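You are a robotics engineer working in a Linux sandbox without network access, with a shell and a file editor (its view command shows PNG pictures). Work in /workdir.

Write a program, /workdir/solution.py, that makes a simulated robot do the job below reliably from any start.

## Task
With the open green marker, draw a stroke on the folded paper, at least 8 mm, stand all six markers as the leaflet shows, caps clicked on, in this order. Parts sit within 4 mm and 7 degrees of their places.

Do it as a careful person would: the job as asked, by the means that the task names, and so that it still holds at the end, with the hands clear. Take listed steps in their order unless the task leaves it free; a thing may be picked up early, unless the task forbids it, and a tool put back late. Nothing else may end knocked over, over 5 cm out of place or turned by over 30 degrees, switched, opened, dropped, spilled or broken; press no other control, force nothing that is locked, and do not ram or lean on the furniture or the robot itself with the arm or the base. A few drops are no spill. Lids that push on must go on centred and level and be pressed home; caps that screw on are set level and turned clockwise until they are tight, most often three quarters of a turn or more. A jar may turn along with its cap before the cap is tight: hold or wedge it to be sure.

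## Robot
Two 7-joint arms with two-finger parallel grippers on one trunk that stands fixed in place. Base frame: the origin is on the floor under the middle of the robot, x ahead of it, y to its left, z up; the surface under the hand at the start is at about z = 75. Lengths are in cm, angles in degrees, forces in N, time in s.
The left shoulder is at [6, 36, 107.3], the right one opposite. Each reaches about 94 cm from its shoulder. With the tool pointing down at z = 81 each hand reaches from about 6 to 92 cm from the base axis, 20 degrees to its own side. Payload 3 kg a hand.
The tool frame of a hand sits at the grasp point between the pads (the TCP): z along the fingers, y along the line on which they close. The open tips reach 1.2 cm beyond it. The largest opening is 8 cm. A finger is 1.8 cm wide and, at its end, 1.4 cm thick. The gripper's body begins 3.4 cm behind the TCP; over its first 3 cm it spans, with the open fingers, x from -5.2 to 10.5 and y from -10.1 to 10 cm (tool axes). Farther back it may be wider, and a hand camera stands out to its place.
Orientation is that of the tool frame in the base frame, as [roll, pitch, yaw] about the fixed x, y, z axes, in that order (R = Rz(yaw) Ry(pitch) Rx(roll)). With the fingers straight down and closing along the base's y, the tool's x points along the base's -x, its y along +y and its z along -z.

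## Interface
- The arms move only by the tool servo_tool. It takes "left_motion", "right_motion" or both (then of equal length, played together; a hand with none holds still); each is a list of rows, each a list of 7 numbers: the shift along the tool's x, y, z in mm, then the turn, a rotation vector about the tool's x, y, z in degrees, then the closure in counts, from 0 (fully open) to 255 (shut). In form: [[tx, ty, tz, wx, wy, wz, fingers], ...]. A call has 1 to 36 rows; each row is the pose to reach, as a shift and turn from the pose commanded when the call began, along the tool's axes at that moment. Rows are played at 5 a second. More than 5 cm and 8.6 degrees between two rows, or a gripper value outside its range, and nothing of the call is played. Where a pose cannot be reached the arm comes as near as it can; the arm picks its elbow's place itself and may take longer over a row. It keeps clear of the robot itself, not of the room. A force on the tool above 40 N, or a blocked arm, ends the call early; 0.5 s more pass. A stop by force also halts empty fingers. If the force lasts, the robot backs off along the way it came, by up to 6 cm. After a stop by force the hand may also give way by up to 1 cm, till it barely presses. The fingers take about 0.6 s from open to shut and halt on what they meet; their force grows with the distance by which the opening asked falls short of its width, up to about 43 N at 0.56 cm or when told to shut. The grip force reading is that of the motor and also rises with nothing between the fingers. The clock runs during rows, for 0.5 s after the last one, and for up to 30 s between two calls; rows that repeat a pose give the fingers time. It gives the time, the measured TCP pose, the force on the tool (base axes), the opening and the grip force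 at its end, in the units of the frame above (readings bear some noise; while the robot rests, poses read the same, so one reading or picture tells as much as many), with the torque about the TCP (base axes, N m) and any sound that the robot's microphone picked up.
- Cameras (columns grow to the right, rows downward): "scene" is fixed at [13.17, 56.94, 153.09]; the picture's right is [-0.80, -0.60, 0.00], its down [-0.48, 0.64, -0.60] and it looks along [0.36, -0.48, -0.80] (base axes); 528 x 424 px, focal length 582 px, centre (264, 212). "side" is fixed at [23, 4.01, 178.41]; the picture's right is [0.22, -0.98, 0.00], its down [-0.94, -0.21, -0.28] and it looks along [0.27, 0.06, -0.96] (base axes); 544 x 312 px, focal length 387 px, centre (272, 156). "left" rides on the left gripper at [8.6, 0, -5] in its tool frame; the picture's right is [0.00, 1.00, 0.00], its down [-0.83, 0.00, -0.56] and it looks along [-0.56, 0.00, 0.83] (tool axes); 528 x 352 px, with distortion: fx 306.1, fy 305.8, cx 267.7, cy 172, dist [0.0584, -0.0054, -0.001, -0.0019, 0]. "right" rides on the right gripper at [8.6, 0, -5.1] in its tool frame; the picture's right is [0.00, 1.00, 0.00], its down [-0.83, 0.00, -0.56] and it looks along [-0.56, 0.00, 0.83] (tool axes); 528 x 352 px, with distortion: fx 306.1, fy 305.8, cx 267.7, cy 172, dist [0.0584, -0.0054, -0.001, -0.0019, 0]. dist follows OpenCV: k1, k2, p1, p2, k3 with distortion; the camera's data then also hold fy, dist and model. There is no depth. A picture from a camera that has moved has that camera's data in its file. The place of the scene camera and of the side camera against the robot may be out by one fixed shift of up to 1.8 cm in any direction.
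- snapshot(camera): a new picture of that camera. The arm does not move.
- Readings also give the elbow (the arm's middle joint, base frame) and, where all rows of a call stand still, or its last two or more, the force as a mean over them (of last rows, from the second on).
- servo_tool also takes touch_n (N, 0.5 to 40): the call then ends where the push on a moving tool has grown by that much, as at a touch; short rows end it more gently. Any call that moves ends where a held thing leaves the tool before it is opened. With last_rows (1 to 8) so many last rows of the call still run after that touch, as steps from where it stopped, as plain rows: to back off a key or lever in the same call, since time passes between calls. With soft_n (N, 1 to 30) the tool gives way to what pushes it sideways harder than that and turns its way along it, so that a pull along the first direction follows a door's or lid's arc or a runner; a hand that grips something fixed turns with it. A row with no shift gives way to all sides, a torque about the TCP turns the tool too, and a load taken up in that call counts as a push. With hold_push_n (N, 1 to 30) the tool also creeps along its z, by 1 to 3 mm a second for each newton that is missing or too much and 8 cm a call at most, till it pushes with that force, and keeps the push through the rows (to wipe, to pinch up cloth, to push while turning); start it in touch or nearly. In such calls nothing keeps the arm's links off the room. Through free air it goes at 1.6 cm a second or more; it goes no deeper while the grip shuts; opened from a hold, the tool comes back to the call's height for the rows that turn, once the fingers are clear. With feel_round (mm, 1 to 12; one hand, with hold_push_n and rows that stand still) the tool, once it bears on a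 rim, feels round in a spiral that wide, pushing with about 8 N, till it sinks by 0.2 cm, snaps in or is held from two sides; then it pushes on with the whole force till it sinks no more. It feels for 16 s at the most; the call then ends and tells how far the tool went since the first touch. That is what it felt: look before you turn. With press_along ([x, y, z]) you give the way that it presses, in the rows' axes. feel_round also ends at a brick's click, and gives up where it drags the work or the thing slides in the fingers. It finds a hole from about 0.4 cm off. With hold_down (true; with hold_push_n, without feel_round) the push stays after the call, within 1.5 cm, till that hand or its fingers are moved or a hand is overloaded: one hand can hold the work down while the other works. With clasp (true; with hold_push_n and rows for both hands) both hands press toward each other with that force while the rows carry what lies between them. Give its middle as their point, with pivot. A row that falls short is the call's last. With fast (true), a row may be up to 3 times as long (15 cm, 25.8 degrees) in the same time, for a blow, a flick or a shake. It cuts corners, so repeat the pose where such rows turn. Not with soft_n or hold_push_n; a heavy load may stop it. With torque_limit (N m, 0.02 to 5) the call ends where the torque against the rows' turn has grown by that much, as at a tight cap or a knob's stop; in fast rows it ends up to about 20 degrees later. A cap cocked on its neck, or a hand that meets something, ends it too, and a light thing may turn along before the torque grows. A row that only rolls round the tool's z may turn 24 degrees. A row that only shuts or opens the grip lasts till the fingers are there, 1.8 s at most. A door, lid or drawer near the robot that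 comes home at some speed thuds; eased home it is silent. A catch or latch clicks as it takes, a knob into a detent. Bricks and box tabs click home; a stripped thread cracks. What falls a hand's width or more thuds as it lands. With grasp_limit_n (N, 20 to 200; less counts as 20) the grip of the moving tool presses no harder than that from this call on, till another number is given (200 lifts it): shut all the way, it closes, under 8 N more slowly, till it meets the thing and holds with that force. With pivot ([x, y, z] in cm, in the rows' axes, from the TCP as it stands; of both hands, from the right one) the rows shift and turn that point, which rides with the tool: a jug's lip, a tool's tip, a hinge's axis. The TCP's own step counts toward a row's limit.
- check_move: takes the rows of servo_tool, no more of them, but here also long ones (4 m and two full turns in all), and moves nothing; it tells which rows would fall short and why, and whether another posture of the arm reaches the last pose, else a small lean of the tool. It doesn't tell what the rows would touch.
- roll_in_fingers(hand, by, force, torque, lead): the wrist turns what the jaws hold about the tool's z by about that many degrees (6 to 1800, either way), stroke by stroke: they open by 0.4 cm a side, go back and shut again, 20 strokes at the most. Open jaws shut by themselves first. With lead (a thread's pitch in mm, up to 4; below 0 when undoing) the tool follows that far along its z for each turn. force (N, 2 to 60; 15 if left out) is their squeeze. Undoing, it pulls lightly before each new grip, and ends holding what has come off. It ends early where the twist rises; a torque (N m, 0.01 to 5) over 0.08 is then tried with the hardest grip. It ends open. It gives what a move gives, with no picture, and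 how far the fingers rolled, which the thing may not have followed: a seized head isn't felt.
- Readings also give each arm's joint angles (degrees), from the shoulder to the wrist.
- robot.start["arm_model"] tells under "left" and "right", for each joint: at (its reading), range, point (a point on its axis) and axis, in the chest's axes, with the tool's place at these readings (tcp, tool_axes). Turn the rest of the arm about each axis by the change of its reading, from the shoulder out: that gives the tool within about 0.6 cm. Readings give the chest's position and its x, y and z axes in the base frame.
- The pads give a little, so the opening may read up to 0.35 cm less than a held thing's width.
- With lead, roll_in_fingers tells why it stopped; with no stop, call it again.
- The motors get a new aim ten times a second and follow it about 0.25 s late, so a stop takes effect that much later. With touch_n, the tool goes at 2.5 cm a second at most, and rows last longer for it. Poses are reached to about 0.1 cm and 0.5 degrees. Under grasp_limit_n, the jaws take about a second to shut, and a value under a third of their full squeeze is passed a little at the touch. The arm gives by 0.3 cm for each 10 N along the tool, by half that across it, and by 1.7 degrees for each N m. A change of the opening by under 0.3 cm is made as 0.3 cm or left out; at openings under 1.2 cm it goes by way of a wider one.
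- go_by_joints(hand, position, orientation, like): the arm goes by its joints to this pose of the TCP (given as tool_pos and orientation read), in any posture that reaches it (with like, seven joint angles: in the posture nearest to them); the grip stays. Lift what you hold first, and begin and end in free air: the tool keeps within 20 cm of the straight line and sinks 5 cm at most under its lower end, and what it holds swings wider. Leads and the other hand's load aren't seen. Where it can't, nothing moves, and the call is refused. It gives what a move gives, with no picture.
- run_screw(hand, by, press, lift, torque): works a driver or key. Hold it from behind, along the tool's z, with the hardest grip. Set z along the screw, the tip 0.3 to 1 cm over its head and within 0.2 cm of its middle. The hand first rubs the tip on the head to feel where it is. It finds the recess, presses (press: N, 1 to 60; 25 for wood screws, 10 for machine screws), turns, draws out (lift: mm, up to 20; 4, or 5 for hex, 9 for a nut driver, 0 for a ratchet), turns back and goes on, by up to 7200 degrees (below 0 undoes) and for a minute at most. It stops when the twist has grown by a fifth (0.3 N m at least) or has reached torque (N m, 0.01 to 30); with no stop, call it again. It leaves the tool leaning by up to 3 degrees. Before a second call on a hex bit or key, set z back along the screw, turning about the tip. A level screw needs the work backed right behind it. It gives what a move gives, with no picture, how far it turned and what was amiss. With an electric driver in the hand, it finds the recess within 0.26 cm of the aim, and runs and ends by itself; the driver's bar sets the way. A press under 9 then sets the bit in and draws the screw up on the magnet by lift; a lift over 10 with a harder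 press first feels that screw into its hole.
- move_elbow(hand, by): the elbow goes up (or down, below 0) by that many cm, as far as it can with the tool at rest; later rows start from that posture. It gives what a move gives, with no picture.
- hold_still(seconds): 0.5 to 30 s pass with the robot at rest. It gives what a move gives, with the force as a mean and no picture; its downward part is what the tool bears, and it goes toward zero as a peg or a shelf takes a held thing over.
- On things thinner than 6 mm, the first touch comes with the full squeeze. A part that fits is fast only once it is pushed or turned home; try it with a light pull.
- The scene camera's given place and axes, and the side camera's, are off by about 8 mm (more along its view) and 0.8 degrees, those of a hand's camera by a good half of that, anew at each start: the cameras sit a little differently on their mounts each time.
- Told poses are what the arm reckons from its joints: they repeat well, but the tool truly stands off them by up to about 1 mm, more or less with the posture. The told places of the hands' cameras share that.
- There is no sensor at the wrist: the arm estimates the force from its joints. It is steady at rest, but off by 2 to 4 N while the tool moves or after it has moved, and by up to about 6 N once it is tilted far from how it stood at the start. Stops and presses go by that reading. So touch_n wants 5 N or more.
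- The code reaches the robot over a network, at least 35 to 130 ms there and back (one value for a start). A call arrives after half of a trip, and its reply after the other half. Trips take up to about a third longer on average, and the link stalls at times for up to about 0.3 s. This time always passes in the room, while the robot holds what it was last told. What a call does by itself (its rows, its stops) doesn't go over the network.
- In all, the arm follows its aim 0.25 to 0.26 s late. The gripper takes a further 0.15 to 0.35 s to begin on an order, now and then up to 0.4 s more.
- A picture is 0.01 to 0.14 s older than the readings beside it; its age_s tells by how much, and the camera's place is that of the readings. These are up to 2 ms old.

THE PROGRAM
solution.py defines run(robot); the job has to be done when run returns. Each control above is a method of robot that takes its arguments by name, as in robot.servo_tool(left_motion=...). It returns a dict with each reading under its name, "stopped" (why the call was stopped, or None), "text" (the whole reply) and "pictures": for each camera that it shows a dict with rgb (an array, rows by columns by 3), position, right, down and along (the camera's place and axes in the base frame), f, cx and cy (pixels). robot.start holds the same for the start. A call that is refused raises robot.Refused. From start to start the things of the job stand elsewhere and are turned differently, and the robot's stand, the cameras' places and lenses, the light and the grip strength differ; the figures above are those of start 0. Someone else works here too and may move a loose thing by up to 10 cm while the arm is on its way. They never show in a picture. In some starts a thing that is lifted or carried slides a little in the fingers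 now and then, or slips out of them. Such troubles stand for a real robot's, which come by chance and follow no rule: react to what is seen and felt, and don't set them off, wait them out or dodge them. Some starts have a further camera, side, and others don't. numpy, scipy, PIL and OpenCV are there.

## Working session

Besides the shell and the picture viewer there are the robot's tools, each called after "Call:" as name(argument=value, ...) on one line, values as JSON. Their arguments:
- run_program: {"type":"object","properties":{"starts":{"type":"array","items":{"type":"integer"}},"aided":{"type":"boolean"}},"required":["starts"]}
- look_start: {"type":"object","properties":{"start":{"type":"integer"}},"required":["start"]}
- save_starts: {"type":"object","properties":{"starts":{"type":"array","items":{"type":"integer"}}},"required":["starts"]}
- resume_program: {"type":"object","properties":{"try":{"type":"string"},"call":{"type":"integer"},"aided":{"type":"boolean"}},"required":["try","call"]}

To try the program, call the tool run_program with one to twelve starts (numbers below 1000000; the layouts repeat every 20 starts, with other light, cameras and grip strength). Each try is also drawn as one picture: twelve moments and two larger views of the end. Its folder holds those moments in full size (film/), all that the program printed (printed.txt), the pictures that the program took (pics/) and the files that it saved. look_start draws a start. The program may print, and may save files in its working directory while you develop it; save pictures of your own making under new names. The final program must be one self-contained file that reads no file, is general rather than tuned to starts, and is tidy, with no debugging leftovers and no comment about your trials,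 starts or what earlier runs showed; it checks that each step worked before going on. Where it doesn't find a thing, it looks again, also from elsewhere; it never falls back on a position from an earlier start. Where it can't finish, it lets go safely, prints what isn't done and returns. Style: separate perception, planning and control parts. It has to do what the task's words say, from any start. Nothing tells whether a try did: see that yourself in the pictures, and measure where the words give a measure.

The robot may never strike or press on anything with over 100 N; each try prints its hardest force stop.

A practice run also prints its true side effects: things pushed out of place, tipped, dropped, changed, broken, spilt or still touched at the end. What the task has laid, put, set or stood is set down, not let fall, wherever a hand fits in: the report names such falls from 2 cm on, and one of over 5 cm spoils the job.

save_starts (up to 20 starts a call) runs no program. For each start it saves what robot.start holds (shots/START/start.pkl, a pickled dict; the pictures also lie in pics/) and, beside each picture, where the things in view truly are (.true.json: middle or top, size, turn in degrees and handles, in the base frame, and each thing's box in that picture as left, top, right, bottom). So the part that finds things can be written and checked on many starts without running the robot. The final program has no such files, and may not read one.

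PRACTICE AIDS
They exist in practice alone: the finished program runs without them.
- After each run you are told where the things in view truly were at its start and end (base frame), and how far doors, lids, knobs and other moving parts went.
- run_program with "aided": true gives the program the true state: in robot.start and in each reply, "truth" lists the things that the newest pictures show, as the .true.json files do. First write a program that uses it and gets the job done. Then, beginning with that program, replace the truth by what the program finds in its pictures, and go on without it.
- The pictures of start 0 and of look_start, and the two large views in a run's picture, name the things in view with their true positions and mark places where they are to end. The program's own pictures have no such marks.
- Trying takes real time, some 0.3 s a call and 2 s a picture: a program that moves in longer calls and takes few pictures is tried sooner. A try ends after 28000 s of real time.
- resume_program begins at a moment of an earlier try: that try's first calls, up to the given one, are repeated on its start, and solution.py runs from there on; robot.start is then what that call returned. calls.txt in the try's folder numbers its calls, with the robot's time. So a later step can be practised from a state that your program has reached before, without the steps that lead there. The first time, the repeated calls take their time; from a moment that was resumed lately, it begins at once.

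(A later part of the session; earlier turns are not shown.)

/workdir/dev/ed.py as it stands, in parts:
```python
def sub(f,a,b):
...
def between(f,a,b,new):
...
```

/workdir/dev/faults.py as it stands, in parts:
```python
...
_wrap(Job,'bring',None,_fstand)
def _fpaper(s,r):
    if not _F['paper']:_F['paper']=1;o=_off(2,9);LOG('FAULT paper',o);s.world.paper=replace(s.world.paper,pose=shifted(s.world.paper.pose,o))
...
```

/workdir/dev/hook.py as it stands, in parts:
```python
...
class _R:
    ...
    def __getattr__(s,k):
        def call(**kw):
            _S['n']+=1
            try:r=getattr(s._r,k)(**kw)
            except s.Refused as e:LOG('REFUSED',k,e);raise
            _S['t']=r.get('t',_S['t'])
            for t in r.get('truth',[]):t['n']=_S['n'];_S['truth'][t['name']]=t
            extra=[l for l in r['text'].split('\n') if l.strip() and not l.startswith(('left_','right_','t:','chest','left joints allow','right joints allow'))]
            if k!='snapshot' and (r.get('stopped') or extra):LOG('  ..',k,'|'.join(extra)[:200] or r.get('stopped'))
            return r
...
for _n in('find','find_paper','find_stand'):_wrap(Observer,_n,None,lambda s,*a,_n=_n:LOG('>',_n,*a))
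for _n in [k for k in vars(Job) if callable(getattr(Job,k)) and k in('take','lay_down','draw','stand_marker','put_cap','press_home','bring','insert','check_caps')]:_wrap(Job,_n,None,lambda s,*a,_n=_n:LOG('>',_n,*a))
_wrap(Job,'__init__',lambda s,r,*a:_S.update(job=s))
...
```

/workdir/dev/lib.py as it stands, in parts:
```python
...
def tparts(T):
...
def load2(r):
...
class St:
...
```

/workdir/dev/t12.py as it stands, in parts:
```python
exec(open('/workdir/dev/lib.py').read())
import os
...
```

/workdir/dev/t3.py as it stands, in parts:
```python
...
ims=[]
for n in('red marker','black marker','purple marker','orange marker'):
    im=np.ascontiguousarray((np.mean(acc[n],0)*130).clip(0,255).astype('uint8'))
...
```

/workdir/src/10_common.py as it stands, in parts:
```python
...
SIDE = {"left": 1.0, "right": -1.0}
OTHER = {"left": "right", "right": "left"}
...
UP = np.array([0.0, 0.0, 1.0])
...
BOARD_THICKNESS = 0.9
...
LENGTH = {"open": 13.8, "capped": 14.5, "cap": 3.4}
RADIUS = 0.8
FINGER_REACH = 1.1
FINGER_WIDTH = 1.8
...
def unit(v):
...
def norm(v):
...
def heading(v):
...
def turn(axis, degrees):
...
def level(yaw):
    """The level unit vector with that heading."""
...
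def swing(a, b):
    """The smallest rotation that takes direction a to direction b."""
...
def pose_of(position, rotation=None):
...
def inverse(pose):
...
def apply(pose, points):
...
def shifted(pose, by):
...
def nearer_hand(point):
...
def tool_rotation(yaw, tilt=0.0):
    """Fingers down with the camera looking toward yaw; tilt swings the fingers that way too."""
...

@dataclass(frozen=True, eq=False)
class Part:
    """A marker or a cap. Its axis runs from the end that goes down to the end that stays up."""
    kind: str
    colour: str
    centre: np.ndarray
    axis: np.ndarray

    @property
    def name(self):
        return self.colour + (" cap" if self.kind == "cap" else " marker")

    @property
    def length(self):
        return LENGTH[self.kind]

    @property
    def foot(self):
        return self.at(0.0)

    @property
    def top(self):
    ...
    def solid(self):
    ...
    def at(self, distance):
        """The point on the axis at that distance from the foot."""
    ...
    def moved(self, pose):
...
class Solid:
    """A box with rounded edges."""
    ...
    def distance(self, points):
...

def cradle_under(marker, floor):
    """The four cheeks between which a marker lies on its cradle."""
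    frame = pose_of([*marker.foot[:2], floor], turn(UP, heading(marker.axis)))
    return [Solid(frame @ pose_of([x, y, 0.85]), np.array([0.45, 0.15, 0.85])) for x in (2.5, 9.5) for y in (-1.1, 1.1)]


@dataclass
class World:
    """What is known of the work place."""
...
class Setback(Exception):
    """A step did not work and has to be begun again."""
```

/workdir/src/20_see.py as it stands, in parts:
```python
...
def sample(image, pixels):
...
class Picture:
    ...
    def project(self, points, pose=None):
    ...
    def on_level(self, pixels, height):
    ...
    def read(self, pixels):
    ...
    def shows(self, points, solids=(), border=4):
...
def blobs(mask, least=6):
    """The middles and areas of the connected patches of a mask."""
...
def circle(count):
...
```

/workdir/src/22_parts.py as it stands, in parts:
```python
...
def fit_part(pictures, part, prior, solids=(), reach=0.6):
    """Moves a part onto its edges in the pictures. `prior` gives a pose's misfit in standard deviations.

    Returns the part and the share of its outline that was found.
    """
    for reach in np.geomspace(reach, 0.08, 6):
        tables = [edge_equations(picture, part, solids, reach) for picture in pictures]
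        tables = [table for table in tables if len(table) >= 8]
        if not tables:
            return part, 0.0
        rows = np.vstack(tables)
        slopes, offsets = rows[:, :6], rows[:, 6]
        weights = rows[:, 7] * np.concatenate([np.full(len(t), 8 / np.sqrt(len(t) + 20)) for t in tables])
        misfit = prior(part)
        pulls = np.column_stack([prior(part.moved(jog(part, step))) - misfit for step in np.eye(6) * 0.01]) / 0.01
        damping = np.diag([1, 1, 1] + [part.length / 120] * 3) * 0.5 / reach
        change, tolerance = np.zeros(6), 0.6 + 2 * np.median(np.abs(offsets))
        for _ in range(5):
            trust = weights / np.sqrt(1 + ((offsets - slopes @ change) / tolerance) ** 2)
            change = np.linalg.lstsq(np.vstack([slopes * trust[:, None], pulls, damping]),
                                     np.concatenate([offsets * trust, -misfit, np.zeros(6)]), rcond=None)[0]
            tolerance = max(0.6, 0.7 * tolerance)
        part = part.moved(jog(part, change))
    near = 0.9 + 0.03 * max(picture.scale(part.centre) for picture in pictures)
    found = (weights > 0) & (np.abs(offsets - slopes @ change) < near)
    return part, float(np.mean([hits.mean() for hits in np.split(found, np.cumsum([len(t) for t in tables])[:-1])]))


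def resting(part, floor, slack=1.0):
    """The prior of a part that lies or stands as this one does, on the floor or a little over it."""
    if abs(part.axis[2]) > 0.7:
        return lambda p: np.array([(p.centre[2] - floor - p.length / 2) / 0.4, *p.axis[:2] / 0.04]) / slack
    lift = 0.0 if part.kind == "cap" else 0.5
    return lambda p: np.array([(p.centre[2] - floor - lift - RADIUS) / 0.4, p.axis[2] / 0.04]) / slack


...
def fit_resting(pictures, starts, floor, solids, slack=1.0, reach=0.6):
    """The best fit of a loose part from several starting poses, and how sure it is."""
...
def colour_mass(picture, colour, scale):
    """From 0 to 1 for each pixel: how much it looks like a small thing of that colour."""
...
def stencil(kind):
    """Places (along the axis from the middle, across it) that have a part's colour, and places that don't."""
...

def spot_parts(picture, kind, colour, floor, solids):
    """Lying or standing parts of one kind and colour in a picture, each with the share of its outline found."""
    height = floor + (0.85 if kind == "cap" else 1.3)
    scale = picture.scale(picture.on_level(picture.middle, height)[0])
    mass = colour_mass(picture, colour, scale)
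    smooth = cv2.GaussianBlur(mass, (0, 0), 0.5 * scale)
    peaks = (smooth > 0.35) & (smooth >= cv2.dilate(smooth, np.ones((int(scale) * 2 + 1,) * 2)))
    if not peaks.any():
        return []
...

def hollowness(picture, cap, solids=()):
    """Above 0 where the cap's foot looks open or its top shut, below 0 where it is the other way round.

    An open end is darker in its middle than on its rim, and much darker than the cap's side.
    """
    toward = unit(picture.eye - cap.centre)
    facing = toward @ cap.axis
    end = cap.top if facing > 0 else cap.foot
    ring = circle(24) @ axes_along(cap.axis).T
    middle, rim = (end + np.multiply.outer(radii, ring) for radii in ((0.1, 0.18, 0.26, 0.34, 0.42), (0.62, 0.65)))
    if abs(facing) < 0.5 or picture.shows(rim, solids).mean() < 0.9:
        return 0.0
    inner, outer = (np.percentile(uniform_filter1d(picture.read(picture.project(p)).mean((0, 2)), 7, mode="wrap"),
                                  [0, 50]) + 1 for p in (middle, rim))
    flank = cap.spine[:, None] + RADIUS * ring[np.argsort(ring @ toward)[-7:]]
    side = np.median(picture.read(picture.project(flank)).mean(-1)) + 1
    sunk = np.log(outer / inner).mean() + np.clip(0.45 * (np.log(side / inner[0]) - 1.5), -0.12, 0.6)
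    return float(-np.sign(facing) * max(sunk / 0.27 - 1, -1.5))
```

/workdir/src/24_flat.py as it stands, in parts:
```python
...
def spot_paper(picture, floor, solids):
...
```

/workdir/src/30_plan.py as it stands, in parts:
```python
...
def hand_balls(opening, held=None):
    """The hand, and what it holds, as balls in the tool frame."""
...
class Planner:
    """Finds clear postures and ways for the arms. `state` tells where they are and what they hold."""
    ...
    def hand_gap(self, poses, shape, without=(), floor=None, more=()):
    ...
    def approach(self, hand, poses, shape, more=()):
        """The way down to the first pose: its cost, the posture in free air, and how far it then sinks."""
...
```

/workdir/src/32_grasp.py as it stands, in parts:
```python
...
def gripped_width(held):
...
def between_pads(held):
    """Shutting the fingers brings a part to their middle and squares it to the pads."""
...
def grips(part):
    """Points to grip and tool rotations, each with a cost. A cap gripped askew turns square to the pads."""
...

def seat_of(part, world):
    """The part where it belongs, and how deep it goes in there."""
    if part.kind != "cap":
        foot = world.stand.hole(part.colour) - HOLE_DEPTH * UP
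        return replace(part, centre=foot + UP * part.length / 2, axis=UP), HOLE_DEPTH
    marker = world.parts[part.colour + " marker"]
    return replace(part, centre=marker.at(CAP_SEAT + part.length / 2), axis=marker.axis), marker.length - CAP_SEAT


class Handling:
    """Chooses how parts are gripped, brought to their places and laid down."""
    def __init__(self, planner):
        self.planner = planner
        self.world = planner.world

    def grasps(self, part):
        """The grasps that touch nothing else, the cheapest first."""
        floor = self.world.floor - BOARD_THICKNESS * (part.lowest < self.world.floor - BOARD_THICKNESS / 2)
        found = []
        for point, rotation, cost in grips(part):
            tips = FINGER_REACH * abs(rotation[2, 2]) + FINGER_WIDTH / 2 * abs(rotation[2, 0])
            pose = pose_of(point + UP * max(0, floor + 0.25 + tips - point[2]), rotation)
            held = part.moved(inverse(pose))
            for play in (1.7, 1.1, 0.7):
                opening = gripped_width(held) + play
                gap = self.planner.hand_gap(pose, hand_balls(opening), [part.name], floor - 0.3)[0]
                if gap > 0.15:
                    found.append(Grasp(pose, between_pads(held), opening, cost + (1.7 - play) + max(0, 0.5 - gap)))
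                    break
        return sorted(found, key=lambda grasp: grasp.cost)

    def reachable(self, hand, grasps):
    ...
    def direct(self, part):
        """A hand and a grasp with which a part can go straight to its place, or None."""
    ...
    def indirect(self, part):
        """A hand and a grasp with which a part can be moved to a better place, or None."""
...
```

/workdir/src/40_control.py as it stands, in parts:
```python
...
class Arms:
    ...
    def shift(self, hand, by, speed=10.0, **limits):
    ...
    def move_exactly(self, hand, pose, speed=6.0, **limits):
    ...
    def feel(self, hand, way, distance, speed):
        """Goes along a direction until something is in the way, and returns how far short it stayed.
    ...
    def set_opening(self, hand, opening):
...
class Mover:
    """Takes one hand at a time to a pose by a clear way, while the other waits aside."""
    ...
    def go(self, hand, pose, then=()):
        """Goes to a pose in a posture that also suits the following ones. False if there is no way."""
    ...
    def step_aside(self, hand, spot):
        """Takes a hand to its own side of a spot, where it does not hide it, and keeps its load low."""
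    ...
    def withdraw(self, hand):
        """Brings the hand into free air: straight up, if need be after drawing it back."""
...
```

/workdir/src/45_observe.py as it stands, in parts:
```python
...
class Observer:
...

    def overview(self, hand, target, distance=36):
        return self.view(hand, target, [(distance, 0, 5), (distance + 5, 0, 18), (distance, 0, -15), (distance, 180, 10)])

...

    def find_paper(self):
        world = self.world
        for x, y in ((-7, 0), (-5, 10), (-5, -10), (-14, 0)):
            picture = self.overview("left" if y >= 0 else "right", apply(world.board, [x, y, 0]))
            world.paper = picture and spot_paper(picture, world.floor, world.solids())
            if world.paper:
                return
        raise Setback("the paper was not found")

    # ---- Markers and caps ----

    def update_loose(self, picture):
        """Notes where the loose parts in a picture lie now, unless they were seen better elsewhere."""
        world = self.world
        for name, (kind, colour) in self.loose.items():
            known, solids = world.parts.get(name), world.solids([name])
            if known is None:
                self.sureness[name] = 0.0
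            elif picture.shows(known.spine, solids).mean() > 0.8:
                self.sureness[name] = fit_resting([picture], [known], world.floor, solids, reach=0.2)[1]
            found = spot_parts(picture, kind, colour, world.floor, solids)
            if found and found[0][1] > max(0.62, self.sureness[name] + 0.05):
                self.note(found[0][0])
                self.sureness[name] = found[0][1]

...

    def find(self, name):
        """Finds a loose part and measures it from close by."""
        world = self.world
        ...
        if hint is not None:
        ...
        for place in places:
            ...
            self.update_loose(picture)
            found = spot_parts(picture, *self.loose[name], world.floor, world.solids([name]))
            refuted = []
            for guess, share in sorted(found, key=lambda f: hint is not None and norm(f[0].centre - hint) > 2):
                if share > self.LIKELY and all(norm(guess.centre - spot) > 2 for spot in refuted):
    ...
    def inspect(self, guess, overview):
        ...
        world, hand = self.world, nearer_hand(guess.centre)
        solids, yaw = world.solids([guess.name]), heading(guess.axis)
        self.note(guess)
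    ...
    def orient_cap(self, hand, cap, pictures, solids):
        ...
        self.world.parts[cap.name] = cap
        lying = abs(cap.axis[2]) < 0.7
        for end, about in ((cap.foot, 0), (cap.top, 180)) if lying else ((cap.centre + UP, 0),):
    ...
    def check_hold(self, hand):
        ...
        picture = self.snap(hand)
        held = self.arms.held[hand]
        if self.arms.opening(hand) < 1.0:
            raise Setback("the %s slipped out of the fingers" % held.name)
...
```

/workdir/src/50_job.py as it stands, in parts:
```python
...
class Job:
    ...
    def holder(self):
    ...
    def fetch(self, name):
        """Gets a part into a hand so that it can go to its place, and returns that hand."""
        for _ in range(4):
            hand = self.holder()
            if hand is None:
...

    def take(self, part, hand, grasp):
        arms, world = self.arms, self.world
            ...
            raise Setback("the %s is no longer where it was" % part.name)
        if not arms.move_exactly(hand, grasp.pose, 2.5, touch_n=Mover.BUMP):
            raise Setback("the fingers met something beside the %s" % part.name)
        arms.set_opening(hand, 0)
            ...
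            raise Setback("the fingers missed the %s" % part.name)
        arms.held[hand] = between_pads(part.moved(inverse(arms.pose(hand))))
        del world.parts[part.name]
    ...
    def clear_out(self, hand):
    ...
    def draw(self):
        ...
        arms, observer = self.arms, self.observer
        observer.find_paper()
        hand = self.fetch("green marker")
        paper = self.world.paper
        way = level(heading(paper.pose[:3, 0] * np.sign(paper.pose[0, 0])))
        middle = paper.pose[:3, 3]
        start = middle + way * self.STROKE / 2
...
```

```bash
cd /workdir && cp -r src /tmp/src_014 && cat > /tmp/e.py <<'E'
exec(open('/workdir/dev/ed.py').read())
between('10_common.py','def cradle_under','@dataclass\nclass World','''def cradle_under(marker, floor):
    """The two saddles on which a marker lies, each a base between two cheeks."""
    frame = pose_of([*marker.foot[:2], floor], turn(UP, heading(marker.axis)))
    return [Solid(frame @ pose_of([x, y, height]), np.array([0.45, width, height])) for x in (2.5, 9.5)
            for y, width, height in ((-1.1, 0.15, 0.85), (0, 1.1, 0.35), (1.1, 0.15, 0.85))]


''')
sub('10_common.py','''    @property
    def foot(self):''','''    @property
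    def upright(self):
        return abs(self.axis[2]) > 0.7

    @property
    def foot(self):''')
sub('22_parts.py','    if abs(part.axis[2]) > 0.7:\n','    if part.upright:\n')
sub('45_observe.py','lying = abs(cap.axis[2]) < 0.7','lying = not cap.upright')
between('22_parts.py','def spot_parts','def hollowness','''def lying_guess(picture, mass, seed, kind, colour):
    """The part lying through a coloured spot that suits the colour's mass best, and its score."""
    ways = circle(24)[:12] if kind == "cap" else circle(180)
    back = np.array([-0.5, 0, 0.5]) if kind == "cap" else np.arange(10.4, 13.1, 0.5) - LENGTH[kind] / 2
    centres = seed - back[:, None, None] * ways

    def share(places):
        spots = centres[:, :, None] + places[:, :1] * ways[:, None] + places[:, 1:] * np.cross(UP, ways)[:, None]
        return sample(mass, picture.project(spots)).mean(-1)
    inside, outside = stencil(kind)
    score = np.min([share(p) for p in inside], axis=0) - np.mean([share(p) for p in outside], axis=0)
    i, j = np.unravel_index(score.argmax(), score.shape)
    return Part(kind, colour, centres[i, j], ways[j]), score[i, j]


def spot_parts(picture, kind, colour, floor, solids, dropped=False):
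    """Parts of one kind and colour in a picture, each with the share of its outline found.

    A cap may lie or stand; a marker stands on its foot only if it was dropped.
    """
    height = floor + (0.85 if kind == "cap" else 1.3)
    scale = picture.scale(picture.on_level(picture.middle, height)[0])
    mass = colour_mass(picture, colour, scale)
    smooth = cv2.GaussianBlur(mass, (0, 0), 0.5 * scale)
    peaks = (smooth > 0.35) & (smooth >= cv2.dilate(smooth, np.ones((int(scale) * 2 + 1,) * 2)))
    if not peaks.any():
        return []
    pixels = blobs(peaks, 1)[0]
    seeds = picture.on_level(pixels, height)
    guesses = [lying_guess(picture, mass, seed, kind, colour) for seed in seeds[picture.shows(seeds, solids)]]
    guesses = [part for part, score in sorted(guesses, key=lambda guess: -guess[1])[:9] if score > 0.25]

    def standing(pixel, rise):
        return Part(kind, colour, picture.on_level(pixel, floor + rise)[0] + (LENGTH[kind] / 2 - rise) * UP, UP)
    if kind == "cap":
        guesses += [standing(picture.project(guess.centre), guess.length / 2) for guess in guesses]
    elif dropped:
        strongest = pixels[np.argsort(-sample(smooth, pixels))[:12]]
        guesses += [standing(pixel, rise) for pixel in strongest for rise in (0.8, 11.4, 12.3)]
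    fits = [fit_resting([picture], [guess], floor, solids) for guess in guesses]
    least_room = 0.45 if kind == "cap" else -0.1
    fits = [(part, share * np.sqrt(picture.shows(part.spine, solids).mean()))
            for part, share in fits if all(solid.distance(part.spine).min() > least_room for solid in solids)]
    return sorted(fits, key=lambda fit: -fit[1])


''')
# observer
between('45_observe.py','    def find_paper','    # ---- Markers and caps','''    def find_paper(self, hand):
        world = self.world
        for x, y in ((-7, 0), (-5, 10), (-5, -10), (-14, 0)):
            picture = self.overview(hand, apply(world.board, [x, y * SIDE[hand], 0]))
            world.paper = picture and spot_paper(picture, world.floor, world.solids())
            if world.paper:
                return
        raise Setback("the paper was not found")

''')
between('45_observe.py','    def update_loose','    def find(self','''    def around(self, name):
        """The solids round a part. A cap of its colour does not count, as it may be a marker's own end."""
        return self.world.solids([name, self.loose[name][1] + " cap"])

    def spot(self, picture, name):
        return spot_parts(picture, *self.loose[name], self.world.floor, self.around(name), name in self.lost)

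    def update_loose(self, picture):
        """Notes where the loose parts in a picture lie now, unless they were seen better elsewhere."""
        for name in self.loose:
            known, solids = self.world.parts.get(name), self.around(name)
            if known is None:
                self.sureness[name] = 0.0
            elif picture.shows(known.spine, solids).mean() > 0.8:
                self.sureness[name] = fit_resting([picture], [known], self.world.floor, solids, reach=0.2)[1]
            found = self.spot(picture, name)
            if found and found[0][1] > max(0.62, self.sureness[name] + 0.05):
                self.note(found[0][0])
                self.sureness[name] = found[0][1]

    def note(self, part):
        world = self.world
        if part.kind != "cap":
            raised = part.lowest > world.floor + 0.25
            world.cradles.setdefault(part.name, cradle_under(part, world.floor) if raised else [])
            cap = world.parts.get(part.colour + " cap")
            if cap and part.solid.distance(cap.centre) < 0.2:
                del world.parts[cap.name]
        world.parts[part.name] = part

''')
sub('45_observe.py','''            found = spot_parts(picture, *self.loose[name], world.floor, world.solids([name]))
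            refuted = []
''','''            found, refuted = self.spot(picture, name), []
''')
sub('45_observe.py','solids, yaw = world.solids([guess.name]), heading','solids, yaw = self.around(guess.name), heading')
# grasps
sub('32_grasp.py','''    if abs(part.axis[2]) > 0.7:
        return [(part.centre + UP * (part.length / 2 - 1.1), tool_rotation(yaw, tilt), abs(tilt) / 30)
                for tilt in (0, 40, -40) for yaw in range(0, 360, 30)]
''','''    if part.upright and part.kind == "cap":
        return [(part.centre + UP * (part.length / 2 - 1.1), tool_rotation(yaw, tilt), abs(tilt) / 30)
                for tilt in (0, 40, -40) for yaw in range(0, 360, 30)]
    if part.upright:
        return [(part.at(8.7), tool_rotation(180 + yaw, tilt), abs(yaw) / 60 + abs(tilt + 80) / 20)
                for tilt in (-80, -65, -50) for yaw in range(-120, 121, 30)]
''')
sub('32_grasp.py','''        self.world = planner.world

    def grasps(self, part):
        """The grasps that touch nothing else, the cheapest first."""
        floor = self.world.floor - BOARD_THICKNESS * (part.lowest < self.world.floor - BOARD_THICKNESS / 2)
        found = []
        for point, rotation, cost in grips(part):
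            tips = FINGER_REACH * abs(rotation[2, 2]) + FINGER_WIDTH / 2 * abs(rotation[2, 0])
            pose = pose_of(point + UP * max(0, floor + 0.25 + tips - point[2]), rotation)
            held = part.moved(inverse(pose))
            for play''','''        self.world = planner.world
        self.failed = []

    def floor_under(self, part):
        """The height of the board, or of the table if the part rests on that."""
        return self.world.floor - BOARD_THICKNESS * (part.lowest < self.world.floor - BOARD_THICKNESS / 2)

    def grasps(self, part):
        """The grasps that touch nothing else, the cheapest first. Those like a failed one cost more."""
        floor, found = self.floor_under(part), []
        for point, rotation, cost in grips(part):
            pose = over_floor(point, rotation, floor)
            held = part.moved(inverse(pose))
            if self.planner.hand_gap(pose, hand_balls(gripped_width(held)), [part.name], floor - 0.3)[0] < 0.1:
                continue
            cost += 4 * sum(norm((pose - other)[:3, 3]) < 1.3 and abs(pose[:3, 1] @ other[:3, 1]) > 0.98
                            for other in self.failed)
            for play''')
sub('32_grasp.py','''def seat_of(part, world):''','''def over_floor(point, rotation, floor):
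    """The tool pose at a point, or so much higher that the finger tips just clear the floor."""
    tips = FINGER_REACH * abs(rotation[2, 2]) + FINGER_WIDTH / 2 * abs(rotation[2, 0])
    return pose_of(point + UP * max(0, floor + 0.25 + tips - point[2]), rotation)


def pushes(part):
    """Points of a part and level pushes on them, each with the part as it then comes to rest."""
    along = level(heading(part.axis))
    across, half = np.cross(UP, along), 0 if part.upright else part.length / 2 - RADIUS
    for sense, length in itertools.product((-1, 1), (3, 6)):
        for aside in (0, -0.6, 0.6):
            by = sense * length * along
            yield part.centre - sense * half * along + aside * across, by, part.moved(pose_of(by))
        by = sense * length * across
        yield part.centre, by, part.moved(pose_of(by))
        for end in (-along, along) if half > 4 else ():
            pivot = part.centre - 3 * end
            yield part.centre + 4 * end, by, part.moved(pose_of(pivot, swing(end, 7 * end + by)) @ pose_of(-pivot))


def seat_of(part, world):''')
s=open('/workdir/src/32_grasp.py').read().rstrip('\n')+'''

    def shove(self, part):
        """A hand, a pose for its shut fingers, a push from there that gives a part more room, and its new place."""
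        floor, shape, solids = self.floor_under(part), hand_balls(0), self.world.solids([part.name])

        def room(rest):
            gaps = np.min([solid.distance(rest.spine) for solid in solids], axis=0)
            return np.minimum(gaps, 8).mean() + min(gaps.min(), 2)
        for point, by, rest in sorted(pushes(part), key=lambda push: -room(push[2])):
            if room(rest) < room(part) - 0.3:
                break
            for tilt, yaw, back in itertools.product((0, 22, -22), (0, 180, 90, -90, 40, -40), (2.1, 2.7, 3.4)):
                start = over_floor(np.array([*point[:2], floor]) - back * unit(by),
                                   tool_rotation(self.world.stand.yaw + yaw, tilt), floor)
                way = by + (back - 1.9) * unit(by)
                path = [shifted(start, share * way) for share in np.linspace(0, 1, 8)]
                if (self.planner.hand_gap(start, shape, floor=floor - 0.3)[0] > 0.2
                        and self.planner.hand_gap(path, shape, [part.name], floor - 0.3).min() > 0.2):
                    for hand in (nearer_hand(point), nearer_hand(-point)):
                        if self.planner.approach(hand, [start, path[-1]], shape):
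                            return hand, start, way, rest
        return None
'''
open('/workdir/src/32_grasp.py','w').write(s)
# job
between('50_job.py','        for _ in range(4):\n            hand = self.holder()','            held = self.arms.held[hand]\n            if held.name','''        for _ in range(5):
            hand = self.holder()
            if hand is None:
                part = self.observer.find(name)
                choice = self.handling.direct(part) or self.handling.indirect(part)
                if choice is None:
                    self.make_room(part)
                    continue
                hand = choice[0]
                self.take(part, *choice)
''')
sub('50_job.py','''    def take(self, part, hand, grasp):''','''    def make_room(self, part):
        """Pushes a part that cannot be gripped away from what is round it."""
        arms, shove = self.arms, self.handling.shove(part)
        if shove is None:
            raise Setback("there is no room to grip the %s" % part.name)
        hand, start, way, rest = shove
        self.mover.withdraw(hand)
        arms.set_opening(hand, 0)
        if not (self.mover.go(hand, shifted(start, 3 * UP), [start, shifted(start, way)])
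                and arms.move_exactly(hand, start, 1.5, touch_n=Mover.BUMP)):
            raise Setback("there is no way to the %s" % part.name)
        arms.feel(hand, unit(way), norm(way), 1.2)
        self.world.parts[part.name] = rest
        arms.shift(hand, -0.5 * unit(way), 2.0)
        arms.shift(hand, 3 * UP, 3.0)
        self.clear_out(hand)

    def take(self, part, hand, grasp):''')
sub('50_job.py','''        if not arms.move_exactly(hand, grasp.pose, 2.5, touch_n=Mover.BUMP):
''','''        self.handling.failed.append(grasp.pose)
        if not arms.move_exactly(hand, grasp.pose, 1.8, touch_n=Mover.BUMP):
''')
sub('50_job.py','''        arms.held[hand] = between_pads(part''','''        self.handling.failed.pop()
        arms.held[hand] = between_pads(part''')
sub('50_job.py','''        observer.find_paper()
        hand = self.fetch("green marker")
''','''        hand = self.fetch("green marker")
        self.mover.step_aside(hand, self.world.board[:3, 3])
        observer.find_paper(OTHER[hand])
''')
E
python3 /tmp/e.py; sed -i "s/l.startswith(('left_',/l.startswith(('stops so far','left_',/; s/in('take','lay_down'/in('make_room','take','lay_down'/" dev/hook.py; sed -i 's/def _fpaper(s,r):/def _fpaper(s,r,h):/' dev/faults.py
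cat > dev/t13.py <<'E'
exec(open('/workdir/dev/lib.py').read())
# upright markers
for r,name,ks in(('014_start24','orange marker',range(38,50)),('014_start24','black marker',range(98,112)),('014_start26','black marker',range(72,84)),('014_start29','green marker',range(34,44)),('014_start29','orange marker',range(72,82))):
    L=load2(r);o=[]
    for k in ks:
        d=L[k];t=tparts(d['truth'])[name];P=d['P']
        if 'overview' not in d['name']:continue
        f=spot_parts(P,t.kind,t.colour,d['W'].floor,d['W'].solids([name,t.colour+' cap']),True)
        o.append('%s%.2f/%.2f'%('v' if P.shows(t.spine).mean()>.9 else '-',max([s for p,s in f if norm(p.centre-t.centre)<1.5],default=0),max([s for p,s in f if norm(p.centre-t.centre)>1.5],default=0)))
    print(r,name,t.upright,' '.join(o))
# no-room cases
for r,name in(('014_start21','blue marker'),('014_start21','purple marker'),('014_start26','purple marker'),('014_start29','green marker')):
    L=load2(r);d=L[-1];W=d['W'];W.cradles={n:cradle_under(p,W.floor) for n,p in tparts(L[0]['truth']).items() if p.kind!='cap' for p in [replace(p,axis=np.array([1.,0,0]))]}
    H=Handling(Planner(d['start'],W,St()));p=W.parts[name];t=time.time()
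    for i in range(4):
        c=H.direct(p) or H.indirect(p)
        if c:print(r,name,'grasp',c[1].held.centre,'%.1fs'%(time.time()-t));break
        s=H.shove(p);print(r,name,'shove',s and (s[1][:3,3]-p.centre,s[2]),'%.1fs'%(time.time()-t))
        if not s:break
        p=W.parts[name]=s[3]
E
python3 dev/t13.py 2>&1 | cut -c1-200 | tail -20
```

```text
014_start24 orange marker True v0.61/0.15 v0.58/0.21 v0.79/0.18 -0.00/0.00 v0.77/0.23 v0.81/0.35 -0.36/0.07 -0.00/0.00 -0.00/0.39 -0.00/0.30 -0.00/0.00 v0.59/0.15
014_start24 black marker True v0.74/0.23 v0.81/0.34 v0.82/0.42 v0.79/0.52 v0.77/0.36 -0.22/0.59 -0.00/0.32 -0.00/0.37 -0.00/0.49 -0.00/0.54 -0.00/0.41 v0.72/0.27
014_start26 black marker True v1.00/0.29 v0.80/0.36 v0.79/0.48 v0.78/0.48 -0.29/0.39 -0.12/0.39 -0.00/0.34 -0.00/0.44 -0.00/0.45 -0.00/0.41 -0.00/0.40 v1.00/0.24
014_start29 green marker True v0.59/0.16 v0.59/0.23 v0.77/0.18 -0.42/0.27 -0.71/0.21 v0.66/0.24 -0.49/0.31 -0.00/0.30 -0.18/0.35 -0.00/0.00
014_start29 orange marker True v0.99/0.46 v0.57/0.25 v0.80/0.41 -0.00/0.19 v0.84/0.30 v0.81/0.36 -0.41/0.08 -0.00/0.23 -0.00/0.31 -0.00/0.30
014_start21 blue marker grasp [-0.54  0.    0.76] 0.6s
014_start21 purple marker shove (array([ 9.15, -0.15, -0.2 ]), array([-3.8 ,  0.06, -0.  ])) 1.7s
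014_start21 purple marker grasp [ 0.62  0.   -0.19] 2.2s
014_start26 purple marker grasp [-2.69  0.    0.86] 0.6s
014_start29 green marker shove (array([2.49, 1.03, 0.82]), array([-6.28, -2.61,  0.  ])) 0.3s
014_start29 green marker grasp [-0.55  0.    0.68] 0.8s
```

```bash
cd /workdir && ls && wc -l src/*.py && cat dev/build.sh && cat dev/faults.py && cat dev/hook.py
```

```text
dev
pics
runs
shots
solution.py
src
start0
tt.py
   242 src/10_common.py
   297 src/20_see.py
   271 src/22_parts.py
    80 src/24_flat.py
   235 src/30_plan.py
   241 src/32_grasp.py
   177 src/40_control.py
   304 src/45_observe.py
   305 src/50_job.py
  2152 total
#!/bin/bash
cd /workdir
python3 - "$@" <<'P'
import glob,sys
parts=[open(f).read().strip('\n') for f in sorted(glob.glob('src/*.py'))+sys.argv[1:]]
open('solution.py','w').write('\n\n\n'.join(parts)+'\n')
P
python3 -c "import ast;ast.parse(open('/workdir/solution.py').read())" && wc -l solution.py
_F=dict(rng=None,drops=0,stand=None,brings=0,paper=0,part=0)
def _finit(s,r,robot):
    g=_F['rng']=np.random.default_rng(int(abs(robot.start['left_tool_pos'][0])*1000));_F['stand']=int(g.integers(1,12))
_wrap(Job,'__init__',_finit)
def _drop(s,r,hand,*a):
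    if r and s.held[hand] is not None and _F['drops']<3 and _F['rng'].random()<.13:
        _F['drops']+=1;LOG('FAULT drop',s.held[hand].moved(s.pose(hand)))
        s.robot.servo_tool(**{hand+'_motion':[[0]*6+[100]]*6});s.note(s.robot.servo_tool(**{hand+'_motion':[[0]*6+[255]]*2}))
        raise Setback('fault')
_wrap(Arms,'swing_to',_drop)
def _off(lo,hi):return level(_F['rng'].uniform(0,360))*_F['rng'].uniform(lo,hi)
def _fstand(s,*a):
    _F['brings']+=1
    if _F['brings']==_F['stand']:o=_off(2,7);LOG('FAULT stand',o);s.observer.move_stand(nudged(s.world.stand,[*o,_F['rng'].uniform(-6,6)]))
_wrap(Job,'bring',None,_fstand)
def _fpaper(s,r,h):
    if not _F['paper']:_F['paper']=1;o=_off(2,9);LOG('FAULT paper',o);s.world.paper=replace(s.world.paper,pose=shifted(s.world.paper.pose,o))
_wrap(Observer,'find_paper',_fpaper)
_find=Observer.find
def _ffind(s,name):
    p=_find(s,name)
    if _F['part']<1 and _F['rng'].random()<.15:_F['part']+=1;o=_off(.5,4);LOG('FAULT part',name,o);p=s.world.parts[name]=p.moved(pose_of(o))
    return p
Observer.find=_ffind
import pickle,traceback,time,sys
np.set_printoptions(precision=2,suppress=True,linewidth=200)
_S=dict(t=0,n=0,truth={},pics=[],f=None,job=None)
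def _fmt(a):
    if isinstance(a,Part):return '<%s %s %s>'%(a.name,a.centre,a.axis.round(3).tolist())
    if isinstance(a,(float,np.floating)):return '%.2f'%a
    if isinstance(a,(tuple,list)):return '('+' '.join(map(_fmt,a))+')'
    if isinstance(a,Grasp):return 'G(%s open %.1f cost %.1f)'%(_fmt(a.held),a.opening,a.cost)
    return str(a)
def LOG(*a):
    _S['f'].write('%4d %6.1f p%d '%(_S['n'],_S['t'],len(_S['pics'])-1)+' '.join(map(_fmt,a))+'\n');_S['f'].flush()
def _true(name):
    for n,t in _S['truth'].items():
        if n.endswith(name):return t
class _R:
    def __init__(s,r):s._r=r;s.start=r.start;s.Refused=r.Refused
    def __getattr__(s,k):
        def call(**kw):
            _S['n']+=1
            try:r=getattr(s._r,k)(**kw)
            except s.Refused as e:LOG('REFUSED',k,e);raise
            _S['t']=r.get('t',_S['t'])
            for t in r.get('truth',[]):t['n']=_S['n'];_S['truth'][t['name']]=t
            extra=[l for l in r['text'].split('\n') if l.strip() and not l.startswith(('stops so far','left_','right_','t:','chest','left joints allow','right joints allow'))]
            if k!='snapshot' and (r.get('stopped') or extra):LOG('  ..',k,'|'.join(extra)[:200] or r.get('stopped'))
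            return r
        return call
def _wrap(cls,name,after=None,before=None):
    f=getattr(cls,name)
    def g(self,*a,**k):
        if before:before(self,*a)
        try:r=f(self,*a,**k)
        except Setback as e:
            if not hasattr(e,'seen'):e.seen=1;LOG('SETBACK',name,e)
            raise
        if after:after(self,r,*a)
        return r
    setattr(cls,name,g)
def _snap(self,P,hand):
    _S['pics'].append(dict(n=_S['n'],cam=hand,pic=dict(rgb=P.rgb.astype('uint8'),position=P.told[:3,3],right=P.told[:3,0],down=P.told[:3,1],along=P.told[:3,2],f=P.focal[0],fy=P.focal[1],cx=P.middle[0],cy=P.middle[1],dist=P.lens),
      opening=P.opening,tool=self.arms.pose(hand),truth={k:v for k,v in _S['truth'].items()},name='/'.join(x.name for x in traceback.extract_stack()[:-2] if x.name not in('g','run','<module>','main','<listcomp>','<genexpr>'))[-60:],
      held=self.arms.held[hand] and dict(vars(self.arms.held[hand])),parts={n:dict(vars(p)) for n,p in self.world.parts.items()},stand=self.world.stand and self.world.stand.pose,floor=self.world.floor,leaflet=self.world.leaflet and dict(vars(self.world.leaflet)),board=self.world.board,paper=self.world.paper and dict(vars(self.world.paper)),cradles={n:[dict(vars(x)) for x in c] for n,c in self.world.cradles.items()},joints={h:self.arms.joints(h) for h in HANDS}))
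def _cmp(p):
    t=_true(p.name)
    if not t:return ''
    return 'err %s tilt %.1f/%s yaw %.0f/%s%s'%(p.centre-t['centre'],angle_between(p.axis,UP),t['tilt'],heading(p.axis),t['yaw']+90,'' if _S['n']-t['n']<2 else ' (old)')
_wrap(Observer,'snap',_snap)
_wrap(Observer,'inspect',lambda s,r,g,o:LOG('inspect',g,'->',r,r and _cmp(r)))
_wrap(Observer,'calibrate',lambda s,r,h:LOG('calibrate',h,bool(r),s.world.stand.pose[:3,3],s.world.stand.yaw,s.cameras[h].fix[:3,3],s.cameras[h].cast))
def _hold(s,r,h,*a):
    p=s.arms.held[h];LOG('hold',p.name,p.centre,'lean %.1f side %.1f'%(np.degrees(np.arctan2(-p.axis[2],p.axis[0])),np.degrees(p.axis[1])),'w',s.arms.opening(h),_cmp(p.moved(r[0].tool)))
_wrap(Observer,'check_hold',_hold)
_wrap(Observer,'measure_hold',_hold)
_wrap(Observer,'see_standing',lambda s,r,m,p:LOG('standing',r,s.world.parts.get(m.name),_true(m.name) and _true(m.name)['centre']))
_wrap(Arms,'shift',lambda s,r,h,*a:sys._getframe(2).f_code.co_name=='press' and LOG('   F',s.force(h),s.pose(h)[:3,3]))
for _n in('find','find_paper','find_stand'):_wrap(Observer,_n,None,lambda s,*a,_n=_n:LOG('>',_n,*a))
for _n in [k for k in vars(Job) if callable(getattr(Job,k)) and k in('make_room','take','lay_down','draw','stand_marker','put_cap','press_home','bring','insert','check_caps')]:_wrap(Job,_n,None,lambda s,*a,_n=_n:LOG('>',_n,*a))
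_wrap(Job,'__init__',lambda s,r,*a:_S.update(job=s))
def _fn(name,show):
    f=globals()[name]
    def g(*a,**k):
        r=f(*a,**k);LOG('   ',name,show(r));return r
    globals()[name]=g
for _n in('fit_held','fit_loose','fit_standing'):_fn(_n,lambda r:r[1])
for _n in('hollowness','is_paper','stroke_length','stand_change'):_fn(_n,lambda r:r)
_run=run
def run(robot):
    _S['f']=open('debug.txt','w');t0=time.time()
    for t in robot.start.get('truth',[]):t['n']=0;_S['truth'][t['name']]=t
    try:_run(_R(robot))
    except Exception:LOG(traceback.format_exc());print(traceback.format_exc()[-250:])
    LOG('end real',time.time()-t0)
    pickle.dump(dict(start={k:v for k,v in robot.start.items() if k!='pictures'},pics=_S['pics'],cams={h:dict(vars(c)) for h,c in _S['job'].observer.cameras.items()}),open('log2.pkl','wb'))
```

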